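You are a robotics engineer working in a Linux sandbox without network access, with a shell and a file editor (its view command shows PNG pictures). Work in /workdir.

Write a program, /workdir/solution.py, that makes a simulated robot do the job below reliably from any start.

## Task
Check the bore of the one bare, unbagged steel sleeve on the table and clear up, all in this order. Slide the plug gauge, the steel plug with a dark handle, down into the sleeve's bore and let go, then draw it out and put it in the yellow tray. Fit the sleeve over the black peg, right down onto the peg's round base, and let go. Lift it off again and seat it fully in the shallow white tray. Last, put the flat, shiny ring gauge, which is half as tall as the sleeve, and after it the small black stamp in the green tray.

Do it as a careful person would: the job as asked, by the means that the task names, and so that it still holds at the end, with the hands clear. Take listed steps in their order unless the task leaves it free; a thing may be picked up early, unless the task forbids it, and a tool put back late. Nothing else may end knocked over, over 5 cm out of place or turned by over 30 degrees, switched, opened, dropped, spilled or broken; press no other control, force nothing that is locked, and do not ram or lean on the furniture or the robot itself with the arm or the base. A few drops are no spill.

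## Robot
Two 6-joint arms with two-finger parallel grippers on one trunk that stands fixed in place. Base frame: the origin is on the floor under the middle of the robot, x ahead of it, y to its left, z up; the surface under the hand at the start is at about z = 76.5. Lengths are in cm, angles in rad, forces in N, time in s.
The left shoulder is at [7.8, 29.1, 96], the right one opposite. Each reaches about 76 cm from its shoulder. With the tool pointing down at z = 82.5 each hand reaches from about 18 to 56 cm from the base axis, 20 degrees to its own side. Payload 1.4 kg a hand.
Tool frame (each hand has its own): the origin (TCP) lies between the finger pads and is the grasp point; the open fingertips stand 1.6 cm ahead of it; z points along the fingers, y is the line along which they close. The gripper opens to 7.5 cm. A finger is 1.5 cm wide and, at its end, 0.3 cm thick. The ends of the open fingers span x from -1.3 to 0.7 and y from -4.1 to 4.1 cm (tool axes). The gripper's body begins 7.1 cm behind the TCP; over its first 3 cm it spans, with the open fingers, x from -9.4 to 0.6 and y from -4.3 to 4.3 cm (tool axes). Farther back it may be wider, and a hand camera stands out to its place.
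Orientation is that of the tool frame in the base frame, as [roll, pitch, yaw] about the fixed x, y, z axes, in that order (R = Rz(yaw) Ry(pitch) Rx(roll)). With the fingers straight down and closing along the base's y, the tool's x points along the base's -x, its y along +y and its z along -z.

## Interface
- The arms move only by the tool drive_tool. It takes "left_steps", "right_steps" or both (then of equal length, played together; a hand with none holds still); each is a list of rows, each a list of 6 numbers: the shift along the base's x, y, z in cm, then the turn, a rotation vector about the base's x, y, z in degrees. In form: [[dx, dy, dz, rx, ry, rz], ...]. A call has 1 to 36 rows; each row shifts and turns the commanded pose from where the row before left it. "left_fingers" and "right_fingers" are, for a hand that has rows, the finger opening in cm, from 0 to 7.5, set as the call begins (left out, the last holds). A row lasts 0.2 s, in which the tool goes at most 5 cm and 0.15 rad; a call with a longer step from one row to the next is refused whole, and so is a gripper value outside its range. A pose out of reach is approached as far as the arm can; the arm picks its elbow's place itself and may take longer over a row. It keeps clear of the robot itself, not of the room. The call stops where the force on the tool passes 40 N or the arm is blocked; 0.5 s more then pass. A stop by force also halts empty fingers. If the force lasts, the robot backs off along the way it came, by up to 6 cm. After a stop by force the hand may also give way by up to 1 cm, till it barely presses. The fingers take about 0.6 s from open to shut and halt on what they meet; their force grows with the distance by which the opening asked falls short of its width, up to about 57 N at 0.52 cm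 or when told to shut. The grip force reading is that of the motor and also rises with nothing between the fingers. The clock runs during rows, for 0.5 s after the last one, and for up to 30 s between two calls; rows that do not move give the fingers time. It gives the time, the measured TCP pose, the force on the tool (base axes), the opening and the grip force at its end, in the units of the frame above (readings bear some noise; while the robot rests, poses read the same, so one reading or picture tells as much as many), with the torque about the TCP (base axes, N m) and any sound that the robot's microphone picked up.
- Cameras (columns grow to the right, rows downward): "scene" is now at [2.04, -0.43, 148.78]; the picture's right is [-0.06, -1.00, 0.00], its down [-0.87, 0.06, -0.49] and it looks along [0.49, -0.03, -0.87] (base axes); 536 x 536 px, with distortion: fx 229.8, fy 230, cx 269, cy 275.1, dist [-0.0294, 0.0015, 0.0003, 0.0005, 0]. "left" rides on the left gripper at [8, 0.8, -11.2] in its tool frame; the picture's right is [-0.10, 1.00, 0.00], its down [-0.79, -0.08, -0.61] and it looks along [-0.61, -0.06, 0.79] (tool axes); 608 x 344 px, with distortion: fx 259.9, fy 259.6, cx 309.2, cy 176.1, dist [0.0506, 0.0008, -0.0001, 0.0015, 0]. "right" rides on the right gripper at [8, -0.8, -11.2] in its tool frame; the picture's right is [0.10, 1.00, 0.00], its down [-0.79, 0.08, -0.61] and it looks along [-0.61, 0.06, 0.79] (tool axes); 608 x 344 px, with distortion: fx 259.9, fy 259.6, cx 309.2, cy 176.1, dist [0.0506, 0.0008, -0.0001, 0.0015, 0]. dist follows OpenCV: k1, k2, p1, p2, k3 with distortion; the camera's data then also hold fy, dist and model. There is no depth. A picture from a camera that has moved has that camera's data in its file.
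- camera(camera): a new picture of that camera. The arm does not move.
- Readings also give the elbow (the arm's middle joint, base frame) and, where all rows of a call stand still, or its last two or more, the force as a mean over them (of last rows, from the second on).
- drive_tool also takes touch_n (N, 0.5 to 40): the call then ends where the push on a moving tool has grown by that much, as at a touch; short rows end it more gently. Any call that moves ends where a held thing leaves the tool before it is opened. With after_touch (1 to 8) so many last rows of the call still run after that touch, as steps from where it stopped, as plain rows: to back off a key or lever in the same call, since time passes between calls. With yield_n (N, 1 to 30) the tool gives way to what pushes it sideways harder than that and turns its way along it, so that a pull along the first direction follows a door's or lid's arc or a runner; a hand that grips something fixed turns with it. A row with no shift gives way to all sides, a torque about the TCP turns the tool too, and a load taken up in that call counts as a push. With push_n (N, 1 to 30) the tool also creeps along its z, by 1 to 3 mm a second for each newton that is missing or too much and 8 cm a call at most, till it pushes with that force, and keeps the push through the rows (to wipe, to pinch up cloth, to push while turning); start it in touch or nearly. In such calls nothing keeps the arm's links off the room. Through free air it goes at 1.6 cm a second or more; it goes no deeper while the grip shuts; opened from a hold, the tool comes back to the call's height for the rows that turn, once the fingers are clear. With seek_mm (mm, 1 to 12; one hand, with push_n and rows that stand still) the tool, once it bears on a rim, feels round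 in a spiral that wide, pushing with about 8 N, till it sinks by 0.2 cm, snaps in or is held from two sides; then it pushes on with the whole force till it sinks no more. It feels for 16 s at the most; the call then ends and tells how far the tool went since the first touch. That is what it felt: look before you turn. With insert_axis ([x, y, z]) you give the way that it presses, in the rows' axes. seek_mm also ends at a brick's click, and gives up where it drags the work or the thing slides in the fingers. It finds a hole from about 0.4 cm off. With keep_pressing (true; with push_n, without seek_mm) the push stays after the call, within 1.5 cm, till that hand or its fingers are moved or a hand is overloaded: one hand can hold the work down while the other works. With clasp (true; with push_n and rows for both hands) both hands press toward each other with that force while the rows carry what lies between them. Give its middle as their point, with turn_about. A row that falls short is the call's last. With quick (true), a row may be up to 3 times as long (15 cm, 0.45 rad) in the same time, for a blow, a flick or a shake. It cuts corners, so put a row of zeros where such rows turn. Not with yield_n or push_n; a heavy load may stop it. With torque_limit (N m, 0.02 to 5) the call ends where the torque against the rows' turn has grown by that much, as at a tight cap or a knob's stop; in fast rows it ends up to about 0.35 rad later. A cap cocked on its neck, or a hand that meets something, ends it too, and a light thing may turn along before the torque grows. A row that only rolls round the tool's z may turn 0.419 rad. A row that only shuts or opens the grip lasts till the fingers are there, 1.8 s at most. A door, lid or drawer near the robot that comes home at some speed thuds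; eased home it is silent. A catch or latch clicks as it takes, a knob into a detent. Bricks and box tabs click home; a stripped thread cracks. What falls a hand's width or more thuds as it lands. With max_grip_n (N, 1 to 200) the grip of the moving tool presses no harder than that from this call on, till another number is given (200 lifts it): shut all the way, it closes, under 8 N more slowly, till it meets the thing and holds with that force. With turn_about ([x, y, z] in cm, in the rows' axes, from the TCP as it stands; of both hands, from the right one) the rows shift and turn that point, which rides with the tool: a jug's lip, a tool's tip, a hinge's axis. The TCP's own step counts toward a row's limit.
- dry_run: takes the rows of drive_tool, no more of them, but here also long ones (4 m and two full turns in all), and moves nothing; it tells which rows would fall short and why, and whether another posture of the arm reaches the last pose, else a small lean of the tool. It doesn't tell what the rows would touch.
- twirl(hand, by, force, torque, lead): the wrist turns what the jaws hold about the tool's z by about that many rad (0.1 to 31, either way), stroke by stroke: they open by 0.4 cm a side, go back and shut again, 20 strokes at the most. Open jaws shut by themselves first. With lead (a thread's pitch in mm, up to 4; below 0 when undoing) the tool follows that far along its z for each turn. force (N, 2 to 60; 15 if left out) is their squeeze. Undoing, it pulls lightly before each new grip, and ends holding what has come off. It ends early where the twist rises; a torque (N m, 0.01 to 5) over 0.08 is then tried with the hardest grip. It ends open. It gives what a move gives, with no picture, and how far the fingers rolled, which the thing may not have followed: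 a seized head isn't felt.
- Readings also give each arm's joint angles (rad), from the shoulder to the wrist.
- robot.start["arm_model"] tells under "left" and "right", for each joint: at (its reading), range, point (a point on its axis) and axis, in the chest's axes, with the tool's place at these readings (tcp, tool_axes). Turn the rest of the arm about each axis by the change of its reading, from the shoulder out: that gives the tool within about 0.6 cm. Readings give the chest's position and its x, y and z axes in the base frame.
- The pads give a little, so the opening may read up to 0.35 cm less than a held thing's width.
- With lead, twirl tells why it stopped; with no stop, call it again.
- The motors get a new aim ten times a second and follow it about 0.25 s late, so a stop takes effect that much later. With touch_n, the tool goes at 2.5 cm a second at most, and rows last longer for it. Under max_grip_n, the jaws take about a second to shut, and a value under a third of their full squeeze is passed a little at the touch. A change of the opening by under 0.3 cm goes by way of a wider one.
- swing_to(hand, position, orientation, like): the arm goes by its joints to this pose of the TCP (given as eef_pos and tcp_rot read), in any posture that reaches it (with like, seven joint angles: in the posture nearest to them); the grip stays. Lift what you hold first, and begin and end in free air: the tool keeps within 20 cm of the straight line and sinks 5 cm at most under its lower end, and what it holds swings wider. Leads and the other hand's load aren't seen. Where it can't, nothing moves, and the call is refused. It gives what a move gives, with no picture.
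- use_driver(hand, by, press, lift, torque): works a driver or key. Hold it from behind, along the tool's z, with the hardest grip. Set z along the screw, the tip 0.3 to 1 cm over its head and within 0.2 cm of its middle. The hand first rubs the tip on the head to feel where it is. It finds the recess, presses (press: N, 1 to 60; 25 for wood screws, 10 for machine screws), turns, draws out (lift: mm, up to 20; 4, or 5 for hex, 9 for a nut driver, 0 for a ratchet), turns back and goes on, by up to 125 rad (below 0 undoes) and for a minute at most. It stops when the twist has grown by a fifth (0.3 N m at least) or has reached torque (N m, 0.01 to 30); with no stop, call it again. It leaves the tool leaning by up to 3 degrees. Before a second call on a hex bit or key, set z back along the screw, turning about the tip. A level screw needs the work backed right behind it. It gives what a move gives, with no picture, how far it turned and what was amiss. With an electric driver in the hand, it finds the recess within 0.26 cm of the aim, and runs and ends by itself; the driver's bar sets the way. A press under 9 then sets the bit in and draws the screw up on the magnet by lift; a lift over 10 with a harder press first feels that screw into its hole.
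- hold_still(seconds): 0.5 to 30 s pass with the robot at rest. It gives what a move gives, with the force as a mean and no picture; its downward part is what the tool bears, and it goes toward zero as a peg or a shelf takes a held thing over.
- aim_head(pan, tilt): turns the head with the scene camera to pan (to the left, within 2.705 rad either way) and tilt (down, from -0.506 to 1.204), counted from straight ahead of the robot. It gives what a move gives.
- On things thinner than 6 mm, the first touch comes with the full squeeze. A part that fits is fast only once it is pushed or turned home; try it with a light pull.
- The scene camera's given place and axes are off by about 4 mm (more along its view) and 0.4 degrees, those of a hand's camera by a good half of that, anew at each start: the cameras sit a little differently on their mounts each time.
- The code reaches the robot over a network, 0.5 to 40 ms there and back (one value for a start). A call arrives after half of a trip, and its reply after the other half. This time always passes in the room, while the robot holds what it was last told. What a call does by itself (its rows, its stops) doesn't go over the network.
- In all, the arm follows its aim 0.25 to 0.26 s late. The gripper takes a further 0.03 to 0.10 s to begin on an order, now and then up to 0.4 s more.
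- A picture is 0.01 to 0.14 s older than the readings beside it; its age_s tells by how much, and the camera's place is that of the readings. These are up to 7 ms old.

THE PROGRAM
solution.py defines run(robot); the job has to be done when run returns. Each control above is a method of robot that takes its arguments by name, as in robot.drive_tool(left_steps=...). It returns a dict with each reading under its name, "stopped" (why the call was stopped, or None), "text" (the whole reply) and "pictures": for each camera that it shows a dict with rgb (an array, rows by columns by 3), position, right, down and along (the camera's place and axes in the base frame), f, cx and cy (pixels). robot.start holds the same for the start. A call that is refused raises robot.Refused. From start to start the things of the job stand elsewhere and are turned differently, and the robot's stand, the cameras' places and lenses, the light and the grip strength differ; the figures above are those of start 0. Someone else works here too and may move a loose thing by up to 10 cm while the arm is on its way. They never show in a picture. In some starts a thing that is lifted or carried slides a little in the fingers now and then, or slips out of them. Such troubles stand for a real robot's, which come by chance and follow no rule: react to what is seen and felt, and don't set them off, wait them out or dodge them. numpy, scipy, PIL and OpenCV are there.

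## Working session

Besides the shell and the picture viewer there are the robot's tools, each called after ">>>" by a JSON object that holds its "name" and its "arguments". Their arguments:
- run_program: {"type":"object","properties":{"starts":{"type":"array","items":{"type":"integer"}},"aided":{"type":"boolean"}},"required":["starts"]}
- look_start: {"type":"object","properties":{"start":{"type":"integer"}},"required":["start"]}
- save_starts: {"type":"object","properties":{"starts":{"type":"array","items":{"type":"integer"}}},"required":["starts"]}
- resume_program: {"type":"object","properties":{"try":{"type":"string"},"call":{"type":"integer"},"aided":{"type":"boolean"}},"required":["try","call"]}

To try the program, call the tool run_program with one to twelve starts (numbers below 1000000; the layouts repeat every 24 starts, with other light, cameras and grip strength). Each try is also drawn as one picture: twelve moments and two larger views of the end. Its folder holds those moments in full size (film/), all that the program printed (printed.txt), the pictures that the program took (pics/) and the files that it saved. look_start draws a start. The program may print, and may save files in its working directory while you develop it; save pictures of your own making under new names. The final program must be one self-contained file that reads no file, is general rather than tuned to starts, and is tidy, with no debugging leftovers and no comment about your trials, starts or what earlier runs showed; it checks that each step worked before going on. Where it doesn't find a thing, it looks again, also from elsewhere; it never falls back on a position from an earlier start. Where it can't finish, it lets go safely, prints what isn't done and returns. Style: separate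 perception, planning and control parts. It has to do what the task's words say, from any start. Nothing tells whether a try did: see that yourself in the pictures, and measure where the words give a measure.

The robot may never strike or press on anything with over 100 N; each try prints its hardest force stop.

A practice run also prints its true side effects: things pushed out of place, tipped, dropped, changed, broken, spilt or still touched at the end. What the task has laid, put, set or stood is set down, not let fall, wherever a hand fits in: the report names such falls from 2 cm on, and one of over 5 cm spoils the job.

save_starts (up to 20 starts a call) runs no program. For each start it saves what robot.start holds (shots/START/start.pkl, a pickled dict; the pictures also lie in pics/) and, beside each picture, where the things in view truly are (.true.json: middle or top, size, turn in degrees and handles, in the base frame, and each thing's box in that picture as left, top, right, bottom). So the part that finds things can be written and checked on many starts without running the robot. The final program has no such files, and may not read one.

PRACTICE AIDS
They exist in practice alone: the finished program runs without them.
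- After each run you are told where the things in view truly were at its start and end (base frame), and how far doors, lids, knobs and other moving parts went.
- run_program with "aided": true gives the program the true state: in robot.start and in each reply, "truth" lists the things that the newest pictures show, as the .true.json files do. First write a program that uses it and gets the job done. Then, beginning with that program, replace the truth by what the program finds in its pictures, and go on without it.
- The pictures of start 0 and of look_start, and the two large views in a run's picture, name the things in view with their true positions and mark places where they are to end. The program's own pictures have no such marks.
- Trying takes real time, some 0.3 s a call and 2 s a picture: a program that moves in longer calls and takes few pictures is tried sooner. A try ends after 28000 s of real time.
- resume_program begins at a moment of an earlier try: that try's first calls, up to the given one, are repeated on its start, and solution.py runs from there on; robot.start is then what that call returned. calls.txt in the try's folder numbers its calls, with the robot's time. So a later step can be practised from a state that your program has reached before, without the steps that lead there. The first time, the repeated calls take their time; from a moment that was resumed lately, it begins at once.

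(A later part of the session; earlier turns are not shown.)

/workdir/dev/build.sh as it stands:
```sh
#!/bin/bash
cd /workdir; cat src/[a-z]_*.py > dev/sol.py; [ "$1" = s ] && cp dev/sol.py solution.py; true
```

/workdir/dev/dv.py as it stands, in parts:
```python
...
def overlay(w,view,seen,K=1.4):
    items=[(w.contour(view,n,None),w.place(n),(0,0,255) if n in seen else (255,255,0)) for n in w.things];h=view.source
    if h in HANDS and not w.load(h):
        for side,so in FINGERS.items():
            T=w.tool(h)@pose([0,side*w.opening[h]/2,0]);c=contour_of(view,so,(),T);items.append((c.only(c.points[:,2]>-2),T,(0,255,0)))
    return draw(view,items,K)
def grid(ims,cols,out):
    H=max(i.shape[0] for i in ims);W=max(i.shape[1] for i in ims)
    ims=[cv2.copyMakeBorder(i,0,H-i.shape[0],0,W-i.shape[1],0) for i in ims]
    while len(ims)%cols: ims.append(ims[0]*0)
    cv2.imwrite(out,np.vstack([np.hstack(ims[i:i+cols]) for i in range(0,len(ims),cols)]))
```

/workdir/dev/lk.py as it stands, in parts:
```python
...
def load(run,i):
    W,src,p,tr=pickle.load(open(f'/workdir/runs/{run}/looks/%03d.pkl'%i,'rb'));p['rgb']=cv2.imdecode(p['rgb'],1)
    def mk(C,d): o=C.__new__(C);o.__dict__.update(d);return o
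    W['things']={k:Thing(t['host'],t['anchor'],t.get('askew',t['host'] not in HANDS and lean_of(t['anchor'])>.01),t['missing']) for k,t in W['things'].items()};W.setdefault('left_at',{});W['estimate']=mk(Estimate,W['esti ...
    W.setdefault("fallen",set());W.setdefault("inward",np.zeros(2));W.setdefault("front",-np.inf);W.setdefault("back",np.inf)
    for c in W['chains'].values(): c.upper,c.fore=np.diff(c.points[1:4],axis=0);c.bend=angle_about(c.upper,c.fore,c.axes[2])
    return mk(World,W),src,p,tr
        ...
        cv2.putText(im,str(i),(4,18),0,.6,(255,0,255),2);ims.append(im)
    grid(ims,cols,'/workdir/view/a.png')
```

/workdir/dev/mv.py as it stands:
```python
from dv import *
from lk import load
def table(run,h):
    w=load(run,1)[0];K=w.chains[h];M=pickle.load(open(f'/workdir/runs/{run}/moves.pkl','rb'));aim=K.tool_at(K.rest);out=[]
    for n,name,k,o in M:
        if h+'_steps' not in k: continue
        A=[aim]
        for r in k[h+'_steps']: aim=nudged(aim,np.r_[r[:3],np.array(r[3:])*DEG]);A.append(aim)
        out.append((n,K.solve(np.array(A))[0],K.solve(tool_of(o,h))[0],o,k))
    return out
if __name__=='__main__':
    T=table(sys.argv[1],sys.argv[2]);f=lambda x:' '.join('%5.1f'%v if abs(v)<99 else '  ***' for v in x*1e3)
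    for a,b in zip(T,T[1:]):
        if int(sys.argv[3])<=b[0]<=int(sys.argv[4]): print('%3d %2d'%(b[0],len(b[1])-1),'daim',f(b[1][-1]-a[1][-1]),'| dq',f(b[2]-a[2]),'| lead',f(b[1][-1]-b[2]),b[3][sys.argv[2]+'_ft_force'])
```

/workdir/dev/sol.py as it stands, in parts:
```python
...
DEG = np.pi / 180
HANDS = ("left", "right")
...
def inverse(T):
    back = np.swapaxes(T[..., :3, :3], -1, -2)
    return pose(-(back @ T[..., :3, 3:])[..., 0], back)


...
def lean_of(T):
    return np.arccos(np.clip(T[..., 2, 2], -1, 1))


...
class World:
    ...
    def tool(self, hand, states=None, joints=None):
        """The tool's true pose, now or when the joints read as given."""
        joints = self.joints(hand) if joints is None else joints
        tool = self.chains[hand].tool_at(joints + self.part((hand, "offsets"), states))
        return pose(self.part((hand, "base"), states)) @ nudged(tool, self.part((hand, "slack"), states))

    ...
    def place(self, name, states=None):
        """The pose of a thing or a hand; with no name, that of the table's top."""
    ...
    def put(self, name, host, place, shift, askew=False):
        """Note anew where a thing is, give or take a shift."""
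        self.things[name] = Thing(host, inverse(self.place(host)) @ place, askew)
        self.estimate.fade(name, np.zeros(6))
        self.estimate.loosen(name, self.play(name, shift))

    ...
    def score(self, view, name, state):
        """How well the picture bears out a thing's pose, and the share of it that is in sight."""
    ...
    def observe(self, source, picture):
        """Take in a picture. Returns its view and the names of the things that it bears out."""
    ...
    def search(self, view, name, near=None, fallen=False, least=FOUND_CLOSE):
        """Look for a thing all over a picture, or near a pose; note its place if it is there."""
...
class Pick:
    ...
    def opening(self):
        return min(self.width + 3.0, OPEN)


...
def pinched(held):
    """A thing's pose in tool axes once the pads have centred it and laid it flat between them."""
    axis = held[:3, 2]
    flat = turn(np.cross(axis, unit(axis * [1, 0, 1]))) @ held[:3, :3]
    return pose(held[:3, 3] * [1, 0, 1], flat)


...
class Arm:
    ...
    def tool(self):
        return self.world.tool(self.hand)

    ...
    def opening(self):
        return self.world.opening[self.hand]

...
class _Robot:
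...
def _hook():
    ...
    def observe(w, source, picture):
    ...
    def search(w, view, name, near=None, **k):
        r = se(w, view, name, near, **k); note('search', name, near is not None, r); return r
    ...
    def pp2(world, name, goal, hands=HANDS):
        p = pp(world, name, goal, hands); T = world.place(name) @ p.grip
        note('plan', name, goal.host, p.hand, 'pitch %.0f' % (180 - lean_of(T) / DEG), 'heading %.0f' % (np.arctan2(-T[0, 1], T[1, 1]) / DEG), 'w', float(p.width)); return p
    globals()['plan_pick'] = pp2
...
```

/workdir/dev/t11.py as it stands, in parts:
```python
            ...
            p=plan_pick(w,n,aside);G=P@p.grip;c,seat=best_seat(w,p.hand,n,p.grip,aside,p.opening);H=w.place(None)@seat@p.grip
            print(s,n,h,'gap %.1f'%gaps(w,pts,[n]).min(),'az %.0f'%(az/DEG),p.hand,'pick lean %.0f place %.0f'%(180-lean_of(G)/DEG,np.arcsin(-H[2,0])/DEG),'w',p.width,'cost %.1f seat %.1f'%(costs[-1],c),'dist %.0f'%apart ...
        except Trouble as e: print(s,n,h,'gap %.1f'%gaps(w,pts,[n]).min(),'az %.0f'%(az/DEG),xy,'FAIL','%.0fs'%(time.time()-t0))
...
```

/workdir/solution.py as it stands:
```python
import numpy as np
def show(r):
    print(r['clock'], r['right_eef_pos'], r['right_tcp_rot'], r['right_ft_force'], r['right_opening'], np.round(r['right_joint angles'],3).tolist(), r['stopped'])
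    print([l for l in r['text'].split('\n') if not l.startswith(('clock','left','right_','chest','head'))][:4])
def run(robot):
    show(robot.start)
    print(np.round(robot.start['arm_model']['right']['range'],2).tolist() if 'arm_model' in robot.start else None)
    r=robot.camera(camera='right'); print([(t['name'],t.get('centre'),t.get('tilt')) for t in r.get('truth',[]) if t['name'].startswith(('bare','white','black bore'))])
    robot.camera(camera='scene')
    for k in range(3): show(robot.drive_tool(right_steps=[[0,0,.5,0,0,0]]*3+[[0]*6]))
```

>>> {"name": "resume_program", "arguments": {"try": "024_start1009", "call": 142, "aided": true}}

```text
start 1009: the program ran to its end; ended at 241 s after 5 calls; force stops 0; side effects: sleeve is still touched; picture: runs/026_start1009/film.png
truly, at the start (base frame, cm): plug gauge middle [36.7, -19.1, 82.0], turned -178.0 degrees; sleeve's bore top [29.6, 1.0, 76.5], turned 20.0 degrees; yellow sample tray top [48.0, -25.0, 76.7], turned 90.0 degrees; bare steel sleeve middle [29.6, 1.0, 78.2], turned 20.0 degrees; base of the gauge peg top [46.0, -8.0, 77.6], turned 90.0 degrees; white to-measure tray top [57.0, -6.5, 76.8], turned 90.0 degrees; 30 mm ring gauge middle [37.0, 39.0, 77.4], turned 86.0 degrees; green bore-ok tray top [48.3, 22.3, 76.7], turned -89.0 degrees; pre-inked inspection stamp middle [48.6, 8.1, 79.9], turned 154.0 degrees; yellow sample tray middle [48.0, -25.0, 78.2], turned 90.0 degrees; black bore gauge peg middle [46.0, -8.0, 79.4], turned 90.0 degrees; bagged steel sleeve middle [65.3, -34.5, 78.3], turned 34.0 degrees; bagged steel sleeve middle [66.3, -26.5, 78.3], turned 112.0 degrees; bagged steel sleeve middle [64.0, -42.5, 78.3], turned 53.0 degrees; bagged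 steel sleeve middle [66.3, -18.9, 78.3], turned -172.0 degrees; white to-measure tray middle [57.0, -6.5, 77.5], turned 90.0 degrees
truly, at the end (base frame, cm): plug gauge middle [48.0, -29.5, 82.4], turned 169.0 degrees; sleeve's bore top [55.3, -5.0, 76.9], turned -85.0 degrees; yellow sample tray top [48.0, -25.0, 76.7], turned 90.0 degrees; bare steel sleeve middle [55.3, -5.0, 78.6], turned -85.0 degrees; base of the gauge peg top [46.0, -8.0, 77.6], turned 90.0 degrees; white to-measure tray top [56.5, -6.5, 76.8], turned 92.0 degrees; 30 mm ring gauge middle [37.0, 39.0, 77.4], turned 86.0 degrees; green bore-ok tray top [48.3, 22.3, 76.7], turned -89.0 degrees; pre-inked inspection stamp middle [48.6, 8.1, 79.9], turned 154.0 degrees; white to-measure tray middle [56.5, -6.5, 77.5], turned 92.0 degrees; black bore gauge peg middle [46.0, -8.0, 79.4], turned 90.0 degrees; bagged steel sleeve middle [69.0, -11.5, 78.3], turned -70.0 degrees; yellow sample tray middle [48.0, -25.0, 78.2], turned 90.0 degrees; bagged steel sleeve middle [66.3, -18.9, 78.3], turned -172.0 degrees; bagged steel sleeve middle [66.3, -26.5, 78.3], turned 112.0 degrees; bagged steel sleeve middle [75.8, -15.2, 78.3], turned -26.0 degrees
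237.2 [55.97, -4.76, 82.09] [-3.075, 0.443, 2.901] [4.6, 3.3, 8.7] 7.49 [0.52, 1.267, 0.0, 0.457, 1.133, 1.92, 0.726] None
["right joints allow a turn about the tool's z of: [1.222, -0.175]"]
[[-2.58, 3.02], [-1.54, 2.06], [0.0, 0.0], [0.03, 3.05], [-1.54, 1.54], [0.03, 3.11], [-2.06, 2.06]]
[('bare steel sleeve', [56.9, -4.0, 78.6], 0), ('white to-measure tray', None, None), ('white to-measure tray', [57.0, -6.5, 77.5], 0), ('black bore gauge peg', [46.0, -8.0, 79.4], 0)]
238.6 [54.8, -5.47, 82.35] [-3.033, 0.402, 2.917] [-0.4, -0.5, 5.7] 7.49 [0.52, 1.274, 0.0, 0.428, 1.211, 1.92, 0.726] None
["right joints allow a turn about the tool's z of: [1.222, 0.0]"]
239.9 [52.73, -6.8, 82.03] [-2.95, 0.321, 2.956] [-1.0, -0.8, 3.2] 7.49 [0.52, 1.309, 0.0, 0.365, 1.347, 1.923, 0.714] None
["right joints allow a turn about the tool's z of: [1.222, 0.0]"]
241.3 [51.75, -7.39, 82.36] [-2.914, 0.284, 2.97] [-2.7, -1.9, 0.3] 7.49 [0.52, 1.333, 0.0, 0.304, 1.431, 1.927, 0.71] None
["right joints allow a turn about the tool's z of: [0.0, 0.0]"]
```

```bash
cd /workdir; dev/build.sh s; grep -n "plan sleeve white" -B3 runs/025_start1009/dev.txt | cut -c1-150 | head -6; cat > dev/t14.py <<'EOF'
from lk import *
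import json
def pic(n):
    f='/workdir/runs/024_start1009/pics/%03d_right'%n; j=json.load(open(f+'.json')); j['rgb']=cv2.imread(f+'.png')[:,:,::-1].copy(); return j
w,src,p,tr=load('025_start1009',int(sys.argv[1])); w.opening['right']=7.5
ims=[]
for n in (114,118,120,127,131,136,141,145,150,154,157,161):
    if n==127:
        held=pinched(inverse(w.tool('right'))@w.place('sleeve')); w.opening['right']=6.6; w.put('sleeve','right',w.tool('right')@held,.08)
    v,seen=w.observe('right',pic(n)); T=w.tool('right'); h=inverse(T)@w.place('sleeve')
    print(n,'pitch %.0f'%(180-lean_of(T)/DEG),T[:3,3].round(1),'sleeve',w.place('sleeve')[:3,3].round(1),'lean %.0f'%(lean_of(w.place('sleeve'))/DEG),'held',h[:3,3].round(2),'score %.2f'%w.score(v,'sleeve',None)[0],seen)
    if n in (127,131,136,141): ims.append(overlay(w,v,seen+['sleeve'],2)[:460,300:900][::-1,::-1].copy())
grid(ims,2,'/workdir/view/a.png')
EOF
cd dev; L=$(grep "plan sleeve white" -B3 ../runs/025_start1009/dev.txt | grep scene | head -1 | awk '{print $3}'); OMP_NUM_THREADS=1 python t14.py $L
```

```text
102-[98] look 34 right d0.19/0.1 peg 0.58/0.7 yel 0.69/0.3 gre 0.58/0.6 whi 0.56/0.9 sta 0.43/0.6 sle 0.64/0.8
103-[99] look 35 scene d0.00/0.0 peg 0.58/0.7 yel 0.44/0.3 gre 0.57/1.0 whi 0.59/0.4 sta 0.54/1.0 rin 0.72/1.0 sle 0.43/0.6
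104-[99] cost 2.45
105:[99] plan sleeve white tray right pitch 25 heading 30 w 6.76
106-[101] look 36 right d0.16/0.1 peg 0.60/0.7 yel 0.67/0.3 gre 0.37/0.7 whi 0.54/0.7 sta 0.45/0.7 sle 0.57/0.7
107-[101] cost 2.43
114 pitch 25 [43.3 -9.8 88.6] sleeve [46.1 -8.2 77.7] lean 0 held [ 1.71  0.03 11.19] score 0.59 ['peg', 'yellow tray', 'green tray', 'white tray', 'stamp', 'ring', 'sleeve']
118 pitch 25 [45.8 -8.4 83.1] sleeve [46.1 -8.1 77.7] lean 0 held [1.85 0.04 5.04] score 0.60 ['peg', 'yellow tray', 'white tray', 'stamp', 'sleeve']
120 pitch 25 [45.8 -8.3 80. ] sleeve [46.1 -8.1 77.7] lean 0 held [0.63 0.04 2.25] score 0.51 ['peg', 'yellow tray', 'white tray', 'stamp', 'sleeve']
127 pitch 27 [46.6 -7.9 86.1] sleeve [47.  -7.7 83.8] lean 2 held [0.63 0.   2.25] score 0.06 ['yellow tray', 'green tray', 'white tray', 'stamp']
131 pitch 24 [57.  -9.4 83.2] sleeve [56.5 -9.5 78.3] lean 0 held [ 2.45 -0.01  4.27] score 0.56 ['white tray', 'stamp', 'sleeve']
136 pitch 40 [56.6 -3.7 84. ] sleeve [57.4 -3.8 79.2] lean 15 held [ 2.5  -0.01  4.18] score 0.55 ['white tray', 'sleeve']
141 pitch 42 [57.  -3.9 82.1] sleeve [57.4 -4.  77.3] lean 9 held [ 2.87 -0.05  3.84] score 0.50 ['white tray', 'sleeve']
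145 pitch 41 [56.7 -4.1 82. ] sleeve [57.  -4.2 77.3] lean 8 held [ 2.88 -0.04  3.83] score 0.50 ['white tray', 'sleeve']
150 pitch 44 [57.1 -4.  81.5] sleeve [57.6 -4.1 76.7] lean 11 held [ 2.98 -0.03  3.86] score 0.20 ['white tray', 'sleeve']
154 pitch 28 [57.5 -4.  81.8] sleeve [56.8 -3.7 77. ] lean 4 held [ 2.9  -0.02  3.85] score 0.46 ['white tray', 'sleeve']
157 pitch 29 [57.6 -4.2 82.4] sleeve [57.  -4.  77.6] lean 2 held [ 2.86 -0.02  3.87] score 0.52 ['white tray', 'sleeve']
161 pitch 30 [57.7 -4.2 81.7] sleeve [57.2 -4.  77. ] lean 2 held [ 2.82 -0.02  3.82] score 0.52 ['white tray', 'sleeve']
```

View /workdir/view/a.png

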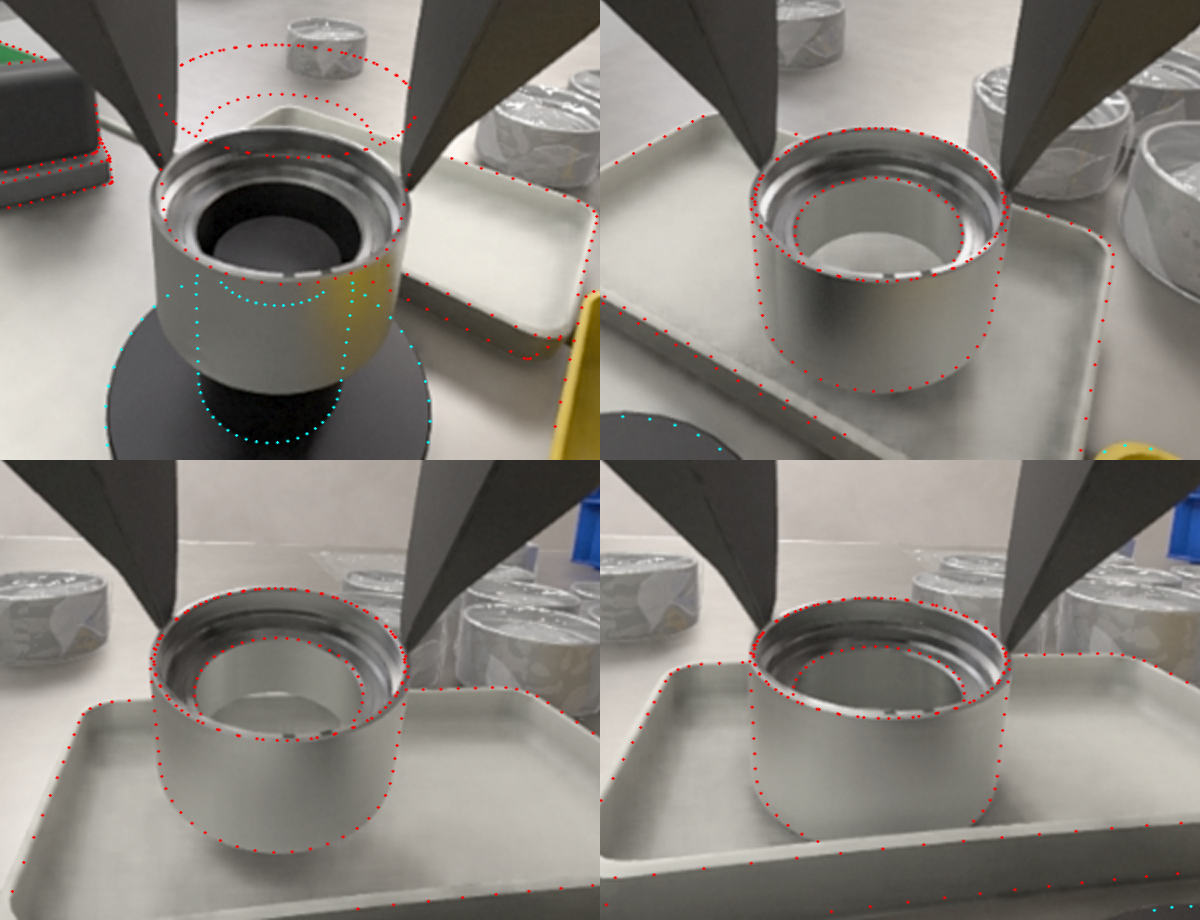

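```bash
cd /workdir; cmp solution.py dev/sol.py && echo "solution.py is the dev build"; cp dev/old/final_024.py solution.py; cd dev; cat > t15.py <<'EOF'
from mv import *
import glob,re
L=[]
for d in sorted(glob.glob('/workdir/runs/02[015]_*')):
    run=d.split('/')[-1]
    for h in HANDS:
        T=table(run,h); ok=True
        for n,A,q,o,k in T:
            if o['stopped']: break
            if o[h+'_opening']>7.3 and h+'_fingers' not in k or (5.0<o[h+'_opening']<5.3 and o[h+'_gripper_force']<3): L.append(A[-1]-q)
L=np.array(L)*1e3; print(len(L)); print('lead, unloaded, mrad: 50/99/100%'); print(np.percentile(np.abs(L),[50,99,100],axis=0).round(1))
# how well is a held thing borne out
S={}
for d in sorted(glob.glob('/workdir/runs/02[015]_*')):
    for f in sorted(glob.glob(d+'/looks/*.pkl')):
        W,src,p,tr=pickle.load(open(f,'rb')); i=int(f[-7:-4])
        held=[k for k,t in W['things'].items() if t['host']==src]
        if held:
            line=[l for l in open(d+'/dev.txt') if ' look %d '%i in l][0]; m=re.search(r' %s(\??) (-?[\d.]+)/([\d.]+)'%held[0][:3],line)
            S.setdefault(held[0],[]).append((float(m[2]),float(m[3]),d[-8:],i) if m else (-1,0,d[-8:],i))
for k,v in S.items(): print(k,len(v),np.percentile([x[0] for x in v],[1,5,50]).round(2),'share',np.percentile([x[1] for x in v],[1,50]).round(2),sorted(v)[:4])
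EOF
OMP_NUM_THREADS=1 python t15.py; cat slide.py
```

```text
solution.py is the dev build
1084
lead, unloaded, mrad: 50/99/100%
[[ 2.  10.8  5.9  5.1  2.6  2.7]
 [10.5 26.2 26.1 20.9 12.  12.3]
 [17.7 33.7 66.1 34.7 15.8 18.9]]
plug 269 [0.35 0.38 0.53] share [0.4 0.6] [(0.31, 0.7, '_start80', 9), (0.31, 0.7, '_start80', 10), (0.35, 0.6, '_start79', 19), (0.35, 0.6, '_start88', 9)]
sleeve 243 [0.43 0.48 0.57] share [0.6 0.9] [(0.43, 0.9, '_start66', 42), (0.43, 0.9, '_start66', 43), (0.43, 0.9, '_start87', 42), (0.44, 0.9, '_start89', 39)]
ring 122 [0.54 0.58 0.72] share [0.8 0.9] [(0.46, 0.9, '_start91', 56), (0.54, 0.9, '_start84', 55), (0.55, 0.9, '_start74', 51), (0.57, 0.9, '_start74', 50)]
stamp 130 [0.44 0.48 0.63] share [0.7 0.7] [(0.41, 0.7, '_start81', 71), (0.44, 0.8, '_start74', 60), (0.44, 0.8, '_start79', 79), (0.45, 0.8, '_start74', 65)]


# ---- practice harness: slides and slips at the lift ----
_D = {'done': set(), 'rng': None}
_pick_up, _fingers, _lift = Handler.pick_up, Arm.fingers, Handler.lift
def _h_pick_up(h, name, goal):
    w = h.world
    if _D['rng'] is None: _D['rng'] = np.random.default_rng(int(abs(w.reading['left'][0, 3] + w.reading['right'][1, 3]) * 1e3))
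    key = (name, goal.host); _D['mode'] = None
    if key not in _D['done']:
        _D['done'].add(key); _D['mode'] = _D['rng'].choice(['slide', 'slip', 'none'] if name != 'ring' else ['slip', 'none']); _D['name'] = name
    _pick_up(h, name, goal)
def _h_fingers(a, opening, force=200):
    if opening == 0 and _D.get('mode') == 'slide':
        _D['mode'] = None; up = {'plug': _D['rng'].uniform(1.2, 4), 'sleeve': 1.3, 'stamp': _D['rng'].uniform(1.2, 2.5)}[_D['name']]
        note('DROP slide', _D['name'], up); before = a.tool
        a.glide(raised(a.tool, up), .5); _D['up'] = a.tool[2, 3] - before[2, 3]
    _fingers(a, opening, force)
def _h_lift(h, host):
    _lift(h, host)
    if _D.get('mode') == 'slip':
        _D['mode'] = None; note('DROP slip', h.arm.load)
        a = h.arm; a.robot.drive_tool(**{h.hand + '_steps': [[0] * 6] * 4, h.hand + '_fingers': min(a.opening + .6, 7.5)})
        try: a.glide(a.nearest(raised(a.tool, 1.5)), 1, touching=True)
        except Trouble: pass
        if a.load: a.world.lose(a.load); a.bear(0.)
        raise Stopped('harness: it has slipped out')
Handler.pick_up, Arm.fingers, Handler.lift = _h_pick_up, _h_fingers, _h_lift
```

```bash
cd /workdir; ls . dev src; wc -l src/*.py; cat src/a_base.py
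```

```text
.:
dev
pics
runs
shots
solution.py
src
start0
view

dev:
__pycache__
ap.sh
bg1.py
build.sh
c1.py
cal1.py
cal2.py
cal3.py
cal4.py
cf1.py
cf1_0.pkl
cf1_1.pkl
chk.py
crop.py
dims.pkl
drop.py
dv.py
ed.py
ed1.py
ev1.py
ev1_0.log
ev1_0.pkl
ev1_1.log
ev1_1.pkl
ev2.py
fg.py
fg2.py
fin.py
final.sh
fr.py
k1.py
k2.py
kin0.py
lay.py
lint.py
lk.py
mm.py
mont.py
mont2.py
mv.py
old
ov.py
p1.py
p2.py
p3.py
poses.pkl
rel.py
rel2.py
rel3.py
res.py
rp.py
sc1.py
sc1_0.pkl
sc1_12.pkl
sc2.py
sc3.py
sc4.py
sc5.py
sc5_0.pkl
sc5_1.pkl
sc6.py
seq.py
slide.py
sm.sh
sol.py
st1.pkl
st1.py
st2.py
st3.py
sv.py
t1.py
t10.py
t11.py
t12.py
t13.py
t14.py
t15.py
t2.py
t3.py
t4.py
t5.py
t6.py
t7.py
t8.py
t9.py
tr.py
x1.py
x2.py
xl.py
zm.py

src:
a_base.py
b_view.py
c_world.py
d_plan.py
e_control.py
f_job.py
z_dev.py
   330 src/a_base.py
   249 src/b_view.py
   522 src/c_world.py
   240 src/d_plan.py
   208 src/e_control.py
   439 src/f_job.py
    69 src/z_dev.py
  2057 total
"""Check a steel sleeve's bore with plug gauge and peg, then clear the bench.

Lengths are in cm and angles in rad. A pose is a 4 x 4 matrix in the base frame.
The file has five parts: geometry, perception, planning, control and the job itself.
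"""
from contextlib import suppress
from dataclasses import dataclass

import cv2
import numpy as np
from scipy.spatial import ConvexHull
from scipy.spatial.transform import Rotation

TABLE = 76.5  # height of the table's top
OPEN = 7.5  # widest opening of the fingers
UP = np.array([0.0, 0.0, 1.0])
DEG = np.pi / 180
HANDS = ("left", "right")


class Trouble(Exception):
    """A step did not work out; it may be tried again."""


class Unfound(Trouble):
    """A thing does not show from anywhere."""


class Lost(Trouble):
    """A step has to begin afresh, with an empty hand and a new look."""


# ======================================================================================
# Geometry
# ======================================================================================

def unit(v):
    return v / np.maximum(np.linalg.norm(v, axis=-1, keepdims=True), 1e-12)


def turn(rotvec):
    rotvec = np.asarray(rotvec, float)
    return Rotation.from_rotvec(rotvec.reshape(-1, 3)).as_matrix().reshape(rotvec.shape + (3,))


def spin(axis, angles):
    return turn(np.multiply.outer(angles, axis))


def rotvec_of(matrix):
    return Rotation.from_matrix(matrix.reshape(-1, 3, 3)).as_rotvec().reshape(matrix.shape[:-1])


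def angle_about(u, v, axis):
    return np.arctan2(np.cross(u, v) @ axis, (u * v).sum(-1) - (u @ axis) * (v @ axis))


def wrap(angle):
    return (angle + np.pi) % (2 * np.pi) - np.pi


def pose(place=(0, 0, 0), axes=np.eye(3)):
    """One pose, or a stack of them."""
    place, axes = np.asarray(place, float), np.asarray(axes, float)
    out = np.zeros(np.broadcast_shapes(place.shape[:-1], axes.shape[:-2]) + (4, 4))
    out[..., :3, :3], out[..., :3, 3], out[..., 3, 3] = axes, place, 1
    return out


def inverse(T):
    back = np.swapaxes(T[..., :3, :3], -1, -2)
    return pose(-(back @ T[..., :3, 3:])[..., 0], back)


def apply(T, points):
    return points @ np.swapaxes(T[..., :3, :3], -1, -2) + T[..., None, :3, 3]


def nudged(T, twist):
    """T shifted by twist[:3] and turned about its own origin by twist[3:]."""
    twist = np.asarray(twist, float)
    return pose(T[..., :3, 3] + twist[..., :3], turn(twist[..., 3:]) @ T[..., :3, :3])


def twist_between(start, end):
    swing = rotvec_of(end[..., :3, :3] @ np.swapaxes(start[..., :3, :3], -1, -2))
    return np.concatenate([end[..., :3, 3] - start[..., :3, 3], swing], -1)


def raised(T, height):
    return pose(T[..., :3, 3] + np.multiply.outer(height, UP), T[..., :3, :3])


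def standing(x, y, yaw=0.0, z=TABLE):
    return pose([x, y, z], spin(UP, yaw))


def lean_of(T):
    return np.arccos(np.clip(T[..., 2, 2], -1, 1))


def uprighted(T):
    """T turned the shortest way till its z points up."""
    return pose(T[:3, 3], turn(unit(np.cross(T[:3, 2], UP)) * lean_of(T)) @ T[:3, :3])


def apart(a, b):
    """Level distance between two poses."""
    return np.linalg.norm(a[..., :2, 3] - b[..., :2, 3], axis=-1)


def box(xs, ys, zs):
    return np.array([[x, y, z] for x in xs for y in ys for z in zs], float)


def arc(radius, z, start=-np.pi, end=np.pi, count=12):
    a = start + (end - start) * (np.arange(count) + 0.5) / count
    return np.c_[radius * np.cos(a), radius * np.sin(a), np.full(count, z)]


def section(half_x, half_y, corner, z):
    """Outline of a level rectangle with round corners, a circle if all three sizes agree."""
    count = 13 if corner > 1.4 else 5
    rim = []
    for k, (sx, sy) in enumerate([(1, 1), (-1, 1), (-1, -1), (1, -1)]):
        a = (k + np.linspace(0, 1, count)) * np.pi / 2
        rim.append(np.c_[sx * (half_x - corner) + corner * np.cos(a),
                         sy * (half_y - corner) + corner * np.sin(a), np.full(count, z)])
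    return np.concatenate(rim)


def disc(radius, z):
    return radius, radius, radius, z


class Solid:
    """A convex solid with sample points along its edges; it may be hollow and open above a height."""

    def __init__(self, corners, paint=None, spacing=0.5, hollow=np.inf):
        corners = np.unique(np.round(corners, 6), axis=0)
        hull = ConvexHull(corners)
        self.corners, self.paint, self.hollow = corners, paint, hollow
        self.faces = np.unique(np.round(hull.equations, 5), axis=0)
        rows = []
        for face, (triangle, others) in enumerate(zip(hull.simplices, hull.neighbors)):
            for k, other in enumerate(others):
                one, two = hull.equations[face, :3], hull.equations[other, :3]
                if other < face or one @ two > 0.99999:
                    continue
                a, b = corners[np.delete(triangle, k)]
                count = max(1, round(np.linalg.norm(b - a) / spacing))
                rows += [[a + (b - a) * (i + 0.5) / count, unit(b - a), one, two] for i in range(count)]
        self.points, self.tangents, self.side_a, self.side_b = np.array(rows).transpose(1, 0, 2)
        self.sharp = (self.side_a * self.side_b).sum(1) < np.cos(50 * DEG)

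    def span(self, eye, points, grow):
        """Where the rays from eye (0) through points (1) enter and leave the grown solid."""
        height = self.faces[:, :3] @ eye + self.faces[:, 3] - grow
        slope = (points - eye) @ self.faces[:, :3].T
        at = -height / np.where(np.abs(slope) < 1e-9, 1e-9, slope)
        return np.where(slope < 0, at, 0).max(1), np.where(slope >= 0, at, np.inf).min(1)

    def gap(self, points):
        return (points @ self.faces[:, :3].T + self.faces[:, 3]).max(-1)

    def covers(self, eye, points, margin):
        """Which points an eye sees in line with the solid, and which of them lie behind its surface."""
        enter, leave = self.span(eye, points, np.where(self.faces[:, 2] > 0.9, -0.1, margin))
        in_line, within = enter < leave, (enter < leave) & (leave > 1) & (points[:, 2] > self.hollow)
        within[within] = self.gap(eye + enter[within, None] * (points[within] - eye) - 0.3 * UP) < -0.25
        return in_line, in_line & (enter < 1) & ~within


class Shape:
    """A thing made of stacked convex parts; the origin is the middle of its foot.

    parts: (paint, sections) each, a section being (half x, half y, corner radius, z).
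    rings: (radius, z) of the edges that show through the mouth of its bore, the mouth first.
    shading: points that look light, then sets of points that look darker; if it is round, as seen from +x.
    shade: the most that the darker points have of the light ones' brightness.
    floor: height of the inner floor if it is a tray.
    crisp: how well its edges show, next to those of the other things.
    falls: ways in which it may lean or lie after a fall, as turns about x and y in degrees.
    """
    FACES = turn(np.array([(0, 0, 0), (90, 0, 0), (-90, 0, 0), (0, 90, 0), (0, -90, 0)]) * DEG)

    def __init__(self, parts, rings=(), shading=None, shade=0.85, floor=None, crisp=1.0, falls=()):
        self.parts = [np.array(sections, float) for _, sections in parts]
        hollow = (floor or (rings[-1][1] if rings else np.inf)) - 0.2
        self.solids = [Solid(np.concatenate([section(*s) for s in sections]), paint, 0.8 if floor else 0.5, hollow)
                       for paint, sections in parts]
        self.rings, self.shading, self.shade, self.floor, self.crisp = rings, shading, shade, floor, crisp
        sections = np.concatenate(self.parts)
        self.half, self.height = sections[:, :2].max(0), sections[:, 3].max()
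        self.round = self.half[0] == self.half[1]
        self.hull = np.concatenate([np.zeros((1, 3))] + [section(*s)[::2] for s in sections])
        self.falls = [self.rested(turn(np.r_[fall, 0] * DEG)) for fall in falls]

    def rested(self, axes):
        """Its pose with these axes on a floor, its middle over the origin."""
        middle = axes[:, 2] * self.height / 2
        return pose([-middle[0], -middle[1], -(self.hull @ axes[2]).min()], axes)

    def rest(self, place):
        """How it is set down from a pose: upright if it is round, else on the face that is lowest."""
        return self.rested(self.FACES[0 if self.round else (self.FACES[:, 2] @ place[2, :3]).argmax()])

    def toppled(self, place):
        return self.height > 2 * self.half[0] and lean_of(place) > 30 * DEG

    def gap(self, points):
        """About how far points in its own axes are from it; of a tray, from its wall."""
        x, y, z = np.moveaxis(points, -1, 0)
        gaps = []
        for sections in self.parts:
            half_x, half_y, corner = (np.interp(z, sections[:, 3], sections[:, k]) for k in range(3))
            dx, dy = np.abs(x) - half_x + corner, np.abs(y) - half_y + corner
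            side = np.hypot(np.maximum(dx, 0), np.maximum(dy, 0)) + np.minimum(np.maximum(dx, dy), 0) - corner
            side = np.abs(side + 0.1) - 0.1 if self.floor else side
            gaps.append(np.maximum(side, np.maximum(z - sections[-1, 3], sections[0, 3] - z)))
        return np.min(gaps, axis=0)


SHAPES = {
    "peg": Shape([("dark", [disc(4.97, 0), disc(4.97, 1.1), disc(4.87, 1.2)]),
                  ("grey", [disc(2.25, 1.23), disc(2.26, 4.97), disc(1.8, 5.8)])]),
    "yellow tray": Shape([("yellow", [(8.6, 5.1, 0.3, 0), (9.5, 6.0, 1.2, 3.45)])], floor=0.4),
    "green tray": Shape([("green", [(8.6, 5.1, 0.3, 0), (9.5, 6.0, 1.2, 3.45)])], floor=0.4),
    "white tray": Shape([("grey", [(8.25, 4.25, 0.3, 0), (9.0, 5.0, 1.1, 1.87)])], floor=0.35),
    "stamp": Shape([("grey", [(2.88, 1.38, 0.2, 0.35), (2.88, 1.38, 0.2, 1.78)]),
                    ("dark", [(2.42, 1.0, 0.38, 2.1), (2.58, 1.17, 0.55, 2.5), (2.58, 1.17, 0.55, 6.25),
                              (2.42, 1.0, 0.38, 6.63), (2.14, 0.73, 0.11, 6.8)])],
                   shading=(section(4.6, 3.1, 1.4, 0), *(box([x], (-0.5, 0.5), (3, 4.5, 6)) for x in (-1.9, 1.9))),
                   shade=0.56, crisp=0.78, falls=[(90, 0), (0, 90), (60, 0), (15, 0)]),
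    "ring": Shape([("grey", [disc(3.1, 0), disc(3.1, 1.83)])], rings=[(1.46, 1.83)],
                  shading=(arc(2.3, 1.83, count=20), arc(1.46, 1.0, 2.3, 4.0)), falls=[(12, 0), (35, 0)]),
    "sleeve": Shape([("grey", [disc(3.38, 0), disc(3.38, 3.3), disc(3.28, 3.42)])],
                    rings=[(3.28, 3.42), (2.32, 2.15)],
                    shading=(arc(3.1, 3.3), arc(2.3, 1.3, 1.85, 4.45), arc(0.8, 2.2)), falls=[(12, 0), (35, 0)]),
    "plug": Shape([("grey", [disc(2.22, 0), disc(2.29, 0.3), disc(2.29, 2.6)]),
                   ("dark", [disc(1.05, 2.9), disc(1.05, 10.85)])],
                  shading=(arc(1.75, 2.6, -2.0, 2.0), box([0], [0], np.linspace(5, 10, 8))), shade=0.42,
                  falls=[(12, 0), (40, 0), (68, 0), (95, 0)]),
}

# One finger in tool axes, with y counted outward from its pad.
FINGER_WAIST = np.array([[0.5, 0, -1.0], [0.5, 0.75, -1.0], [-3.1, 0.1, -1.0], [-3.1, 0.75, -1.0]])
FINGER_TIP = np.r_[FINGER_WAIST, box((-0.7, 0.5), (0, 0.28), [1.6])]
FINGER_ROOT = np.r_[FINGER_WAIST, box((-7.3, 0.5), [2.5], [-5.3]), box((-9.1, 0.5), (0, 2.6), [-7.1])]
FINGERS = {side: [Solid(part * [1, side, 1], "dark", 0.3) for part in (FINGER_TIP, FINGER_ROOT)] for side in (-1, 1)}
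PADS = np.array([[0.4, 0, 1.5], [-0.6, 0, 1.5], [0, 0, 0], [0.4, 0, -1.0], [-3.0, 0, -1.0]])

# The gripper's body and its camera in tool axes, and the plate that the arms stand on.
PALM = Solid(box((-9.4, 0.6), (-5.2, 5.2), (-12.0, -6.3)), spacing=1.0)
LENS = Solid(box((6.3, 10.0), (-2.3, 2.3), (-13.2, -9.7)), spacing=1.0)
PLATE = Solid(box((-7.0, 16.5), (-40.5, 40.5), (86.5, 89.5)), spacing=99)


def hand_solids(tool, opening):
    """The gripper and its camera as (solid, pose) pairs."""
    fingers = [(solid, tool @ pose([0, side * opening / 2, 0])) for side in FINGERS for solid in FINGERS[side]]
    return fingers + [(PALM, tool), (LENS, tool)]


class Chain:
    """Kinematics of one arm: yaw, three parallel pitch joints, wrist yaw and roll."""

    def __init__(self, model, chest):
        ranges = np.array(model["range"])
        moving = ranges[:, 1] > ranges[:, 0]
        self.ranges, self.rest = ranges[moving], np.array(model["at"])[moving]
        self.points = apply(chest, np.array(model["point"])[moving])
        self.axes = unit(np.array(model["axis"])[moving] @ chest[:3, :3].T)
        self.tool = chest @ pose(model["tcp"], Rotation.from_matrix(np.array(model["tool_axes"]).T).as_matrix())
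        self.wrist = self.points[4] + self.axes[4] * ((self.points[5] - self.points[4]) @ self.axes[4])
        self.foot = self.points[0]
        self.upper, self.fore = np.diff(self.points[1:4], axis=0)
        self.bend = angle_about(self.upper, self.fore, self.axes[2])

    def links(self, joints):
        """How each link has moved from the model's posture."""
        moves = [np.eye(4)]
        for k, (point, axis) in enumerate(zip(self.points, self.axes)):
            R = spin(axis, joints[..., k] - self.rest[k])
            moves.append(moves[-1] @ pose(point - R @ point, R))
        return moves[1:]

    def tool_at(self, joints):
        return self.links(joints)[-1] @ self.tool

    def solve(self, tools):
        """Joint angles for tool poses, and the length that the arm has to spare there."""
        P, A = self.points, self.axes
        moved = tools.reshape(-1, 4, 4) @ inverse(self.tool)
        wrist = apply(moved, self.wrist[None])[:, 0]
        swing = angle_about(self.wrist - P[0], wrist - P[0], A[0])
        back = spin(A[0], -swing)
        rest, wrist = back @ moved[:, :3, :3], P[0] + (back @ (wrist - P[0])[..., None])[..., 0]
        roll_axis = rest @ A[5]
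        sense = np.sign(np.cross(A[4], A[5]) @ A[1])
        yaw = sense * (np.arcsin(np.clip(roll_axis @ A[1], -1, 1)) - np.arcsin(A[5] @ A[1]))
        pitch = angle_about(spin(A[4], yaw) @ A[5], roll_axis, A[1])
        roll = rotvec_of(np.swapaxes(spin(A[1], pitch) @ spin(A[4], yaw), 1, 2) @ rest) @ A[5]
        span = wrist + spin(A[1], pitch) @ (P[3] - self.wrist) - P[1]
        a, b, c = np.linalg.norm(self.upper), np.linalg.norm(self.fore), np.linalg.norm(span, axis=1)
        elbow = np.arccos(np.clip((c * c - a * a - b * b) / (2 * a * b), -1, 1)) - self.bend
        shoulder = angle_about(self.upper + spin(A[2], elbow) @ self.fore, span, A[1])
        joints = self.rest + np.c_[swing, shoulder, elbow, pitch - shoulder - elbow, yaw, roll]
        middle, stack = self.ranges.mean(1), tools.shape[:-2]
        return (middle + wrap(joints - middle)).reshape(stack + (6,)), (a + b - c).reshape(stack)

    def room(self, joints):
        """The least angle to a joint's limit."""
        return np.minimum(joints - self.ranges[:, 0], self.ranges[:, 1] - joints).min(-1)

    def within(self, joints):
        """The nearest joint angles that keep off the limits, and off a straight elbow."""
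        low, high = (self.ranges + [0.05, -0.05]).T
        low[2] = self.rest[2] - self.bend + 0.23
        return np.clip(joints, low, high)

    def solids(self, joints):
        """Rough boxes round the links, for what they hide from a camera."""
        links = self.links(joints)
        ends = [apply(links[k], self.points[k][None])[0] for k in (0, 2, 3, 4)]
        ends.append(apply(links[5] @ self.tool, np.array([[-4.3, 0, -8.0]]))[0])
        across = links[0][:3, :3] @ self.axes[1]
        cube = box(*[(-1, 1)] * 3) @ np.array([across, np.cross(UP, across), UP])
        ends = [end + size * cube for end, size in zip(ends, (2.2, 3.0, 3.2, 3.2, 3.2))]
        return [(Solid(np.r_[a, b], spacing=99), np.eye(4)) for a, b in zip(ends, ends[1:])]
```

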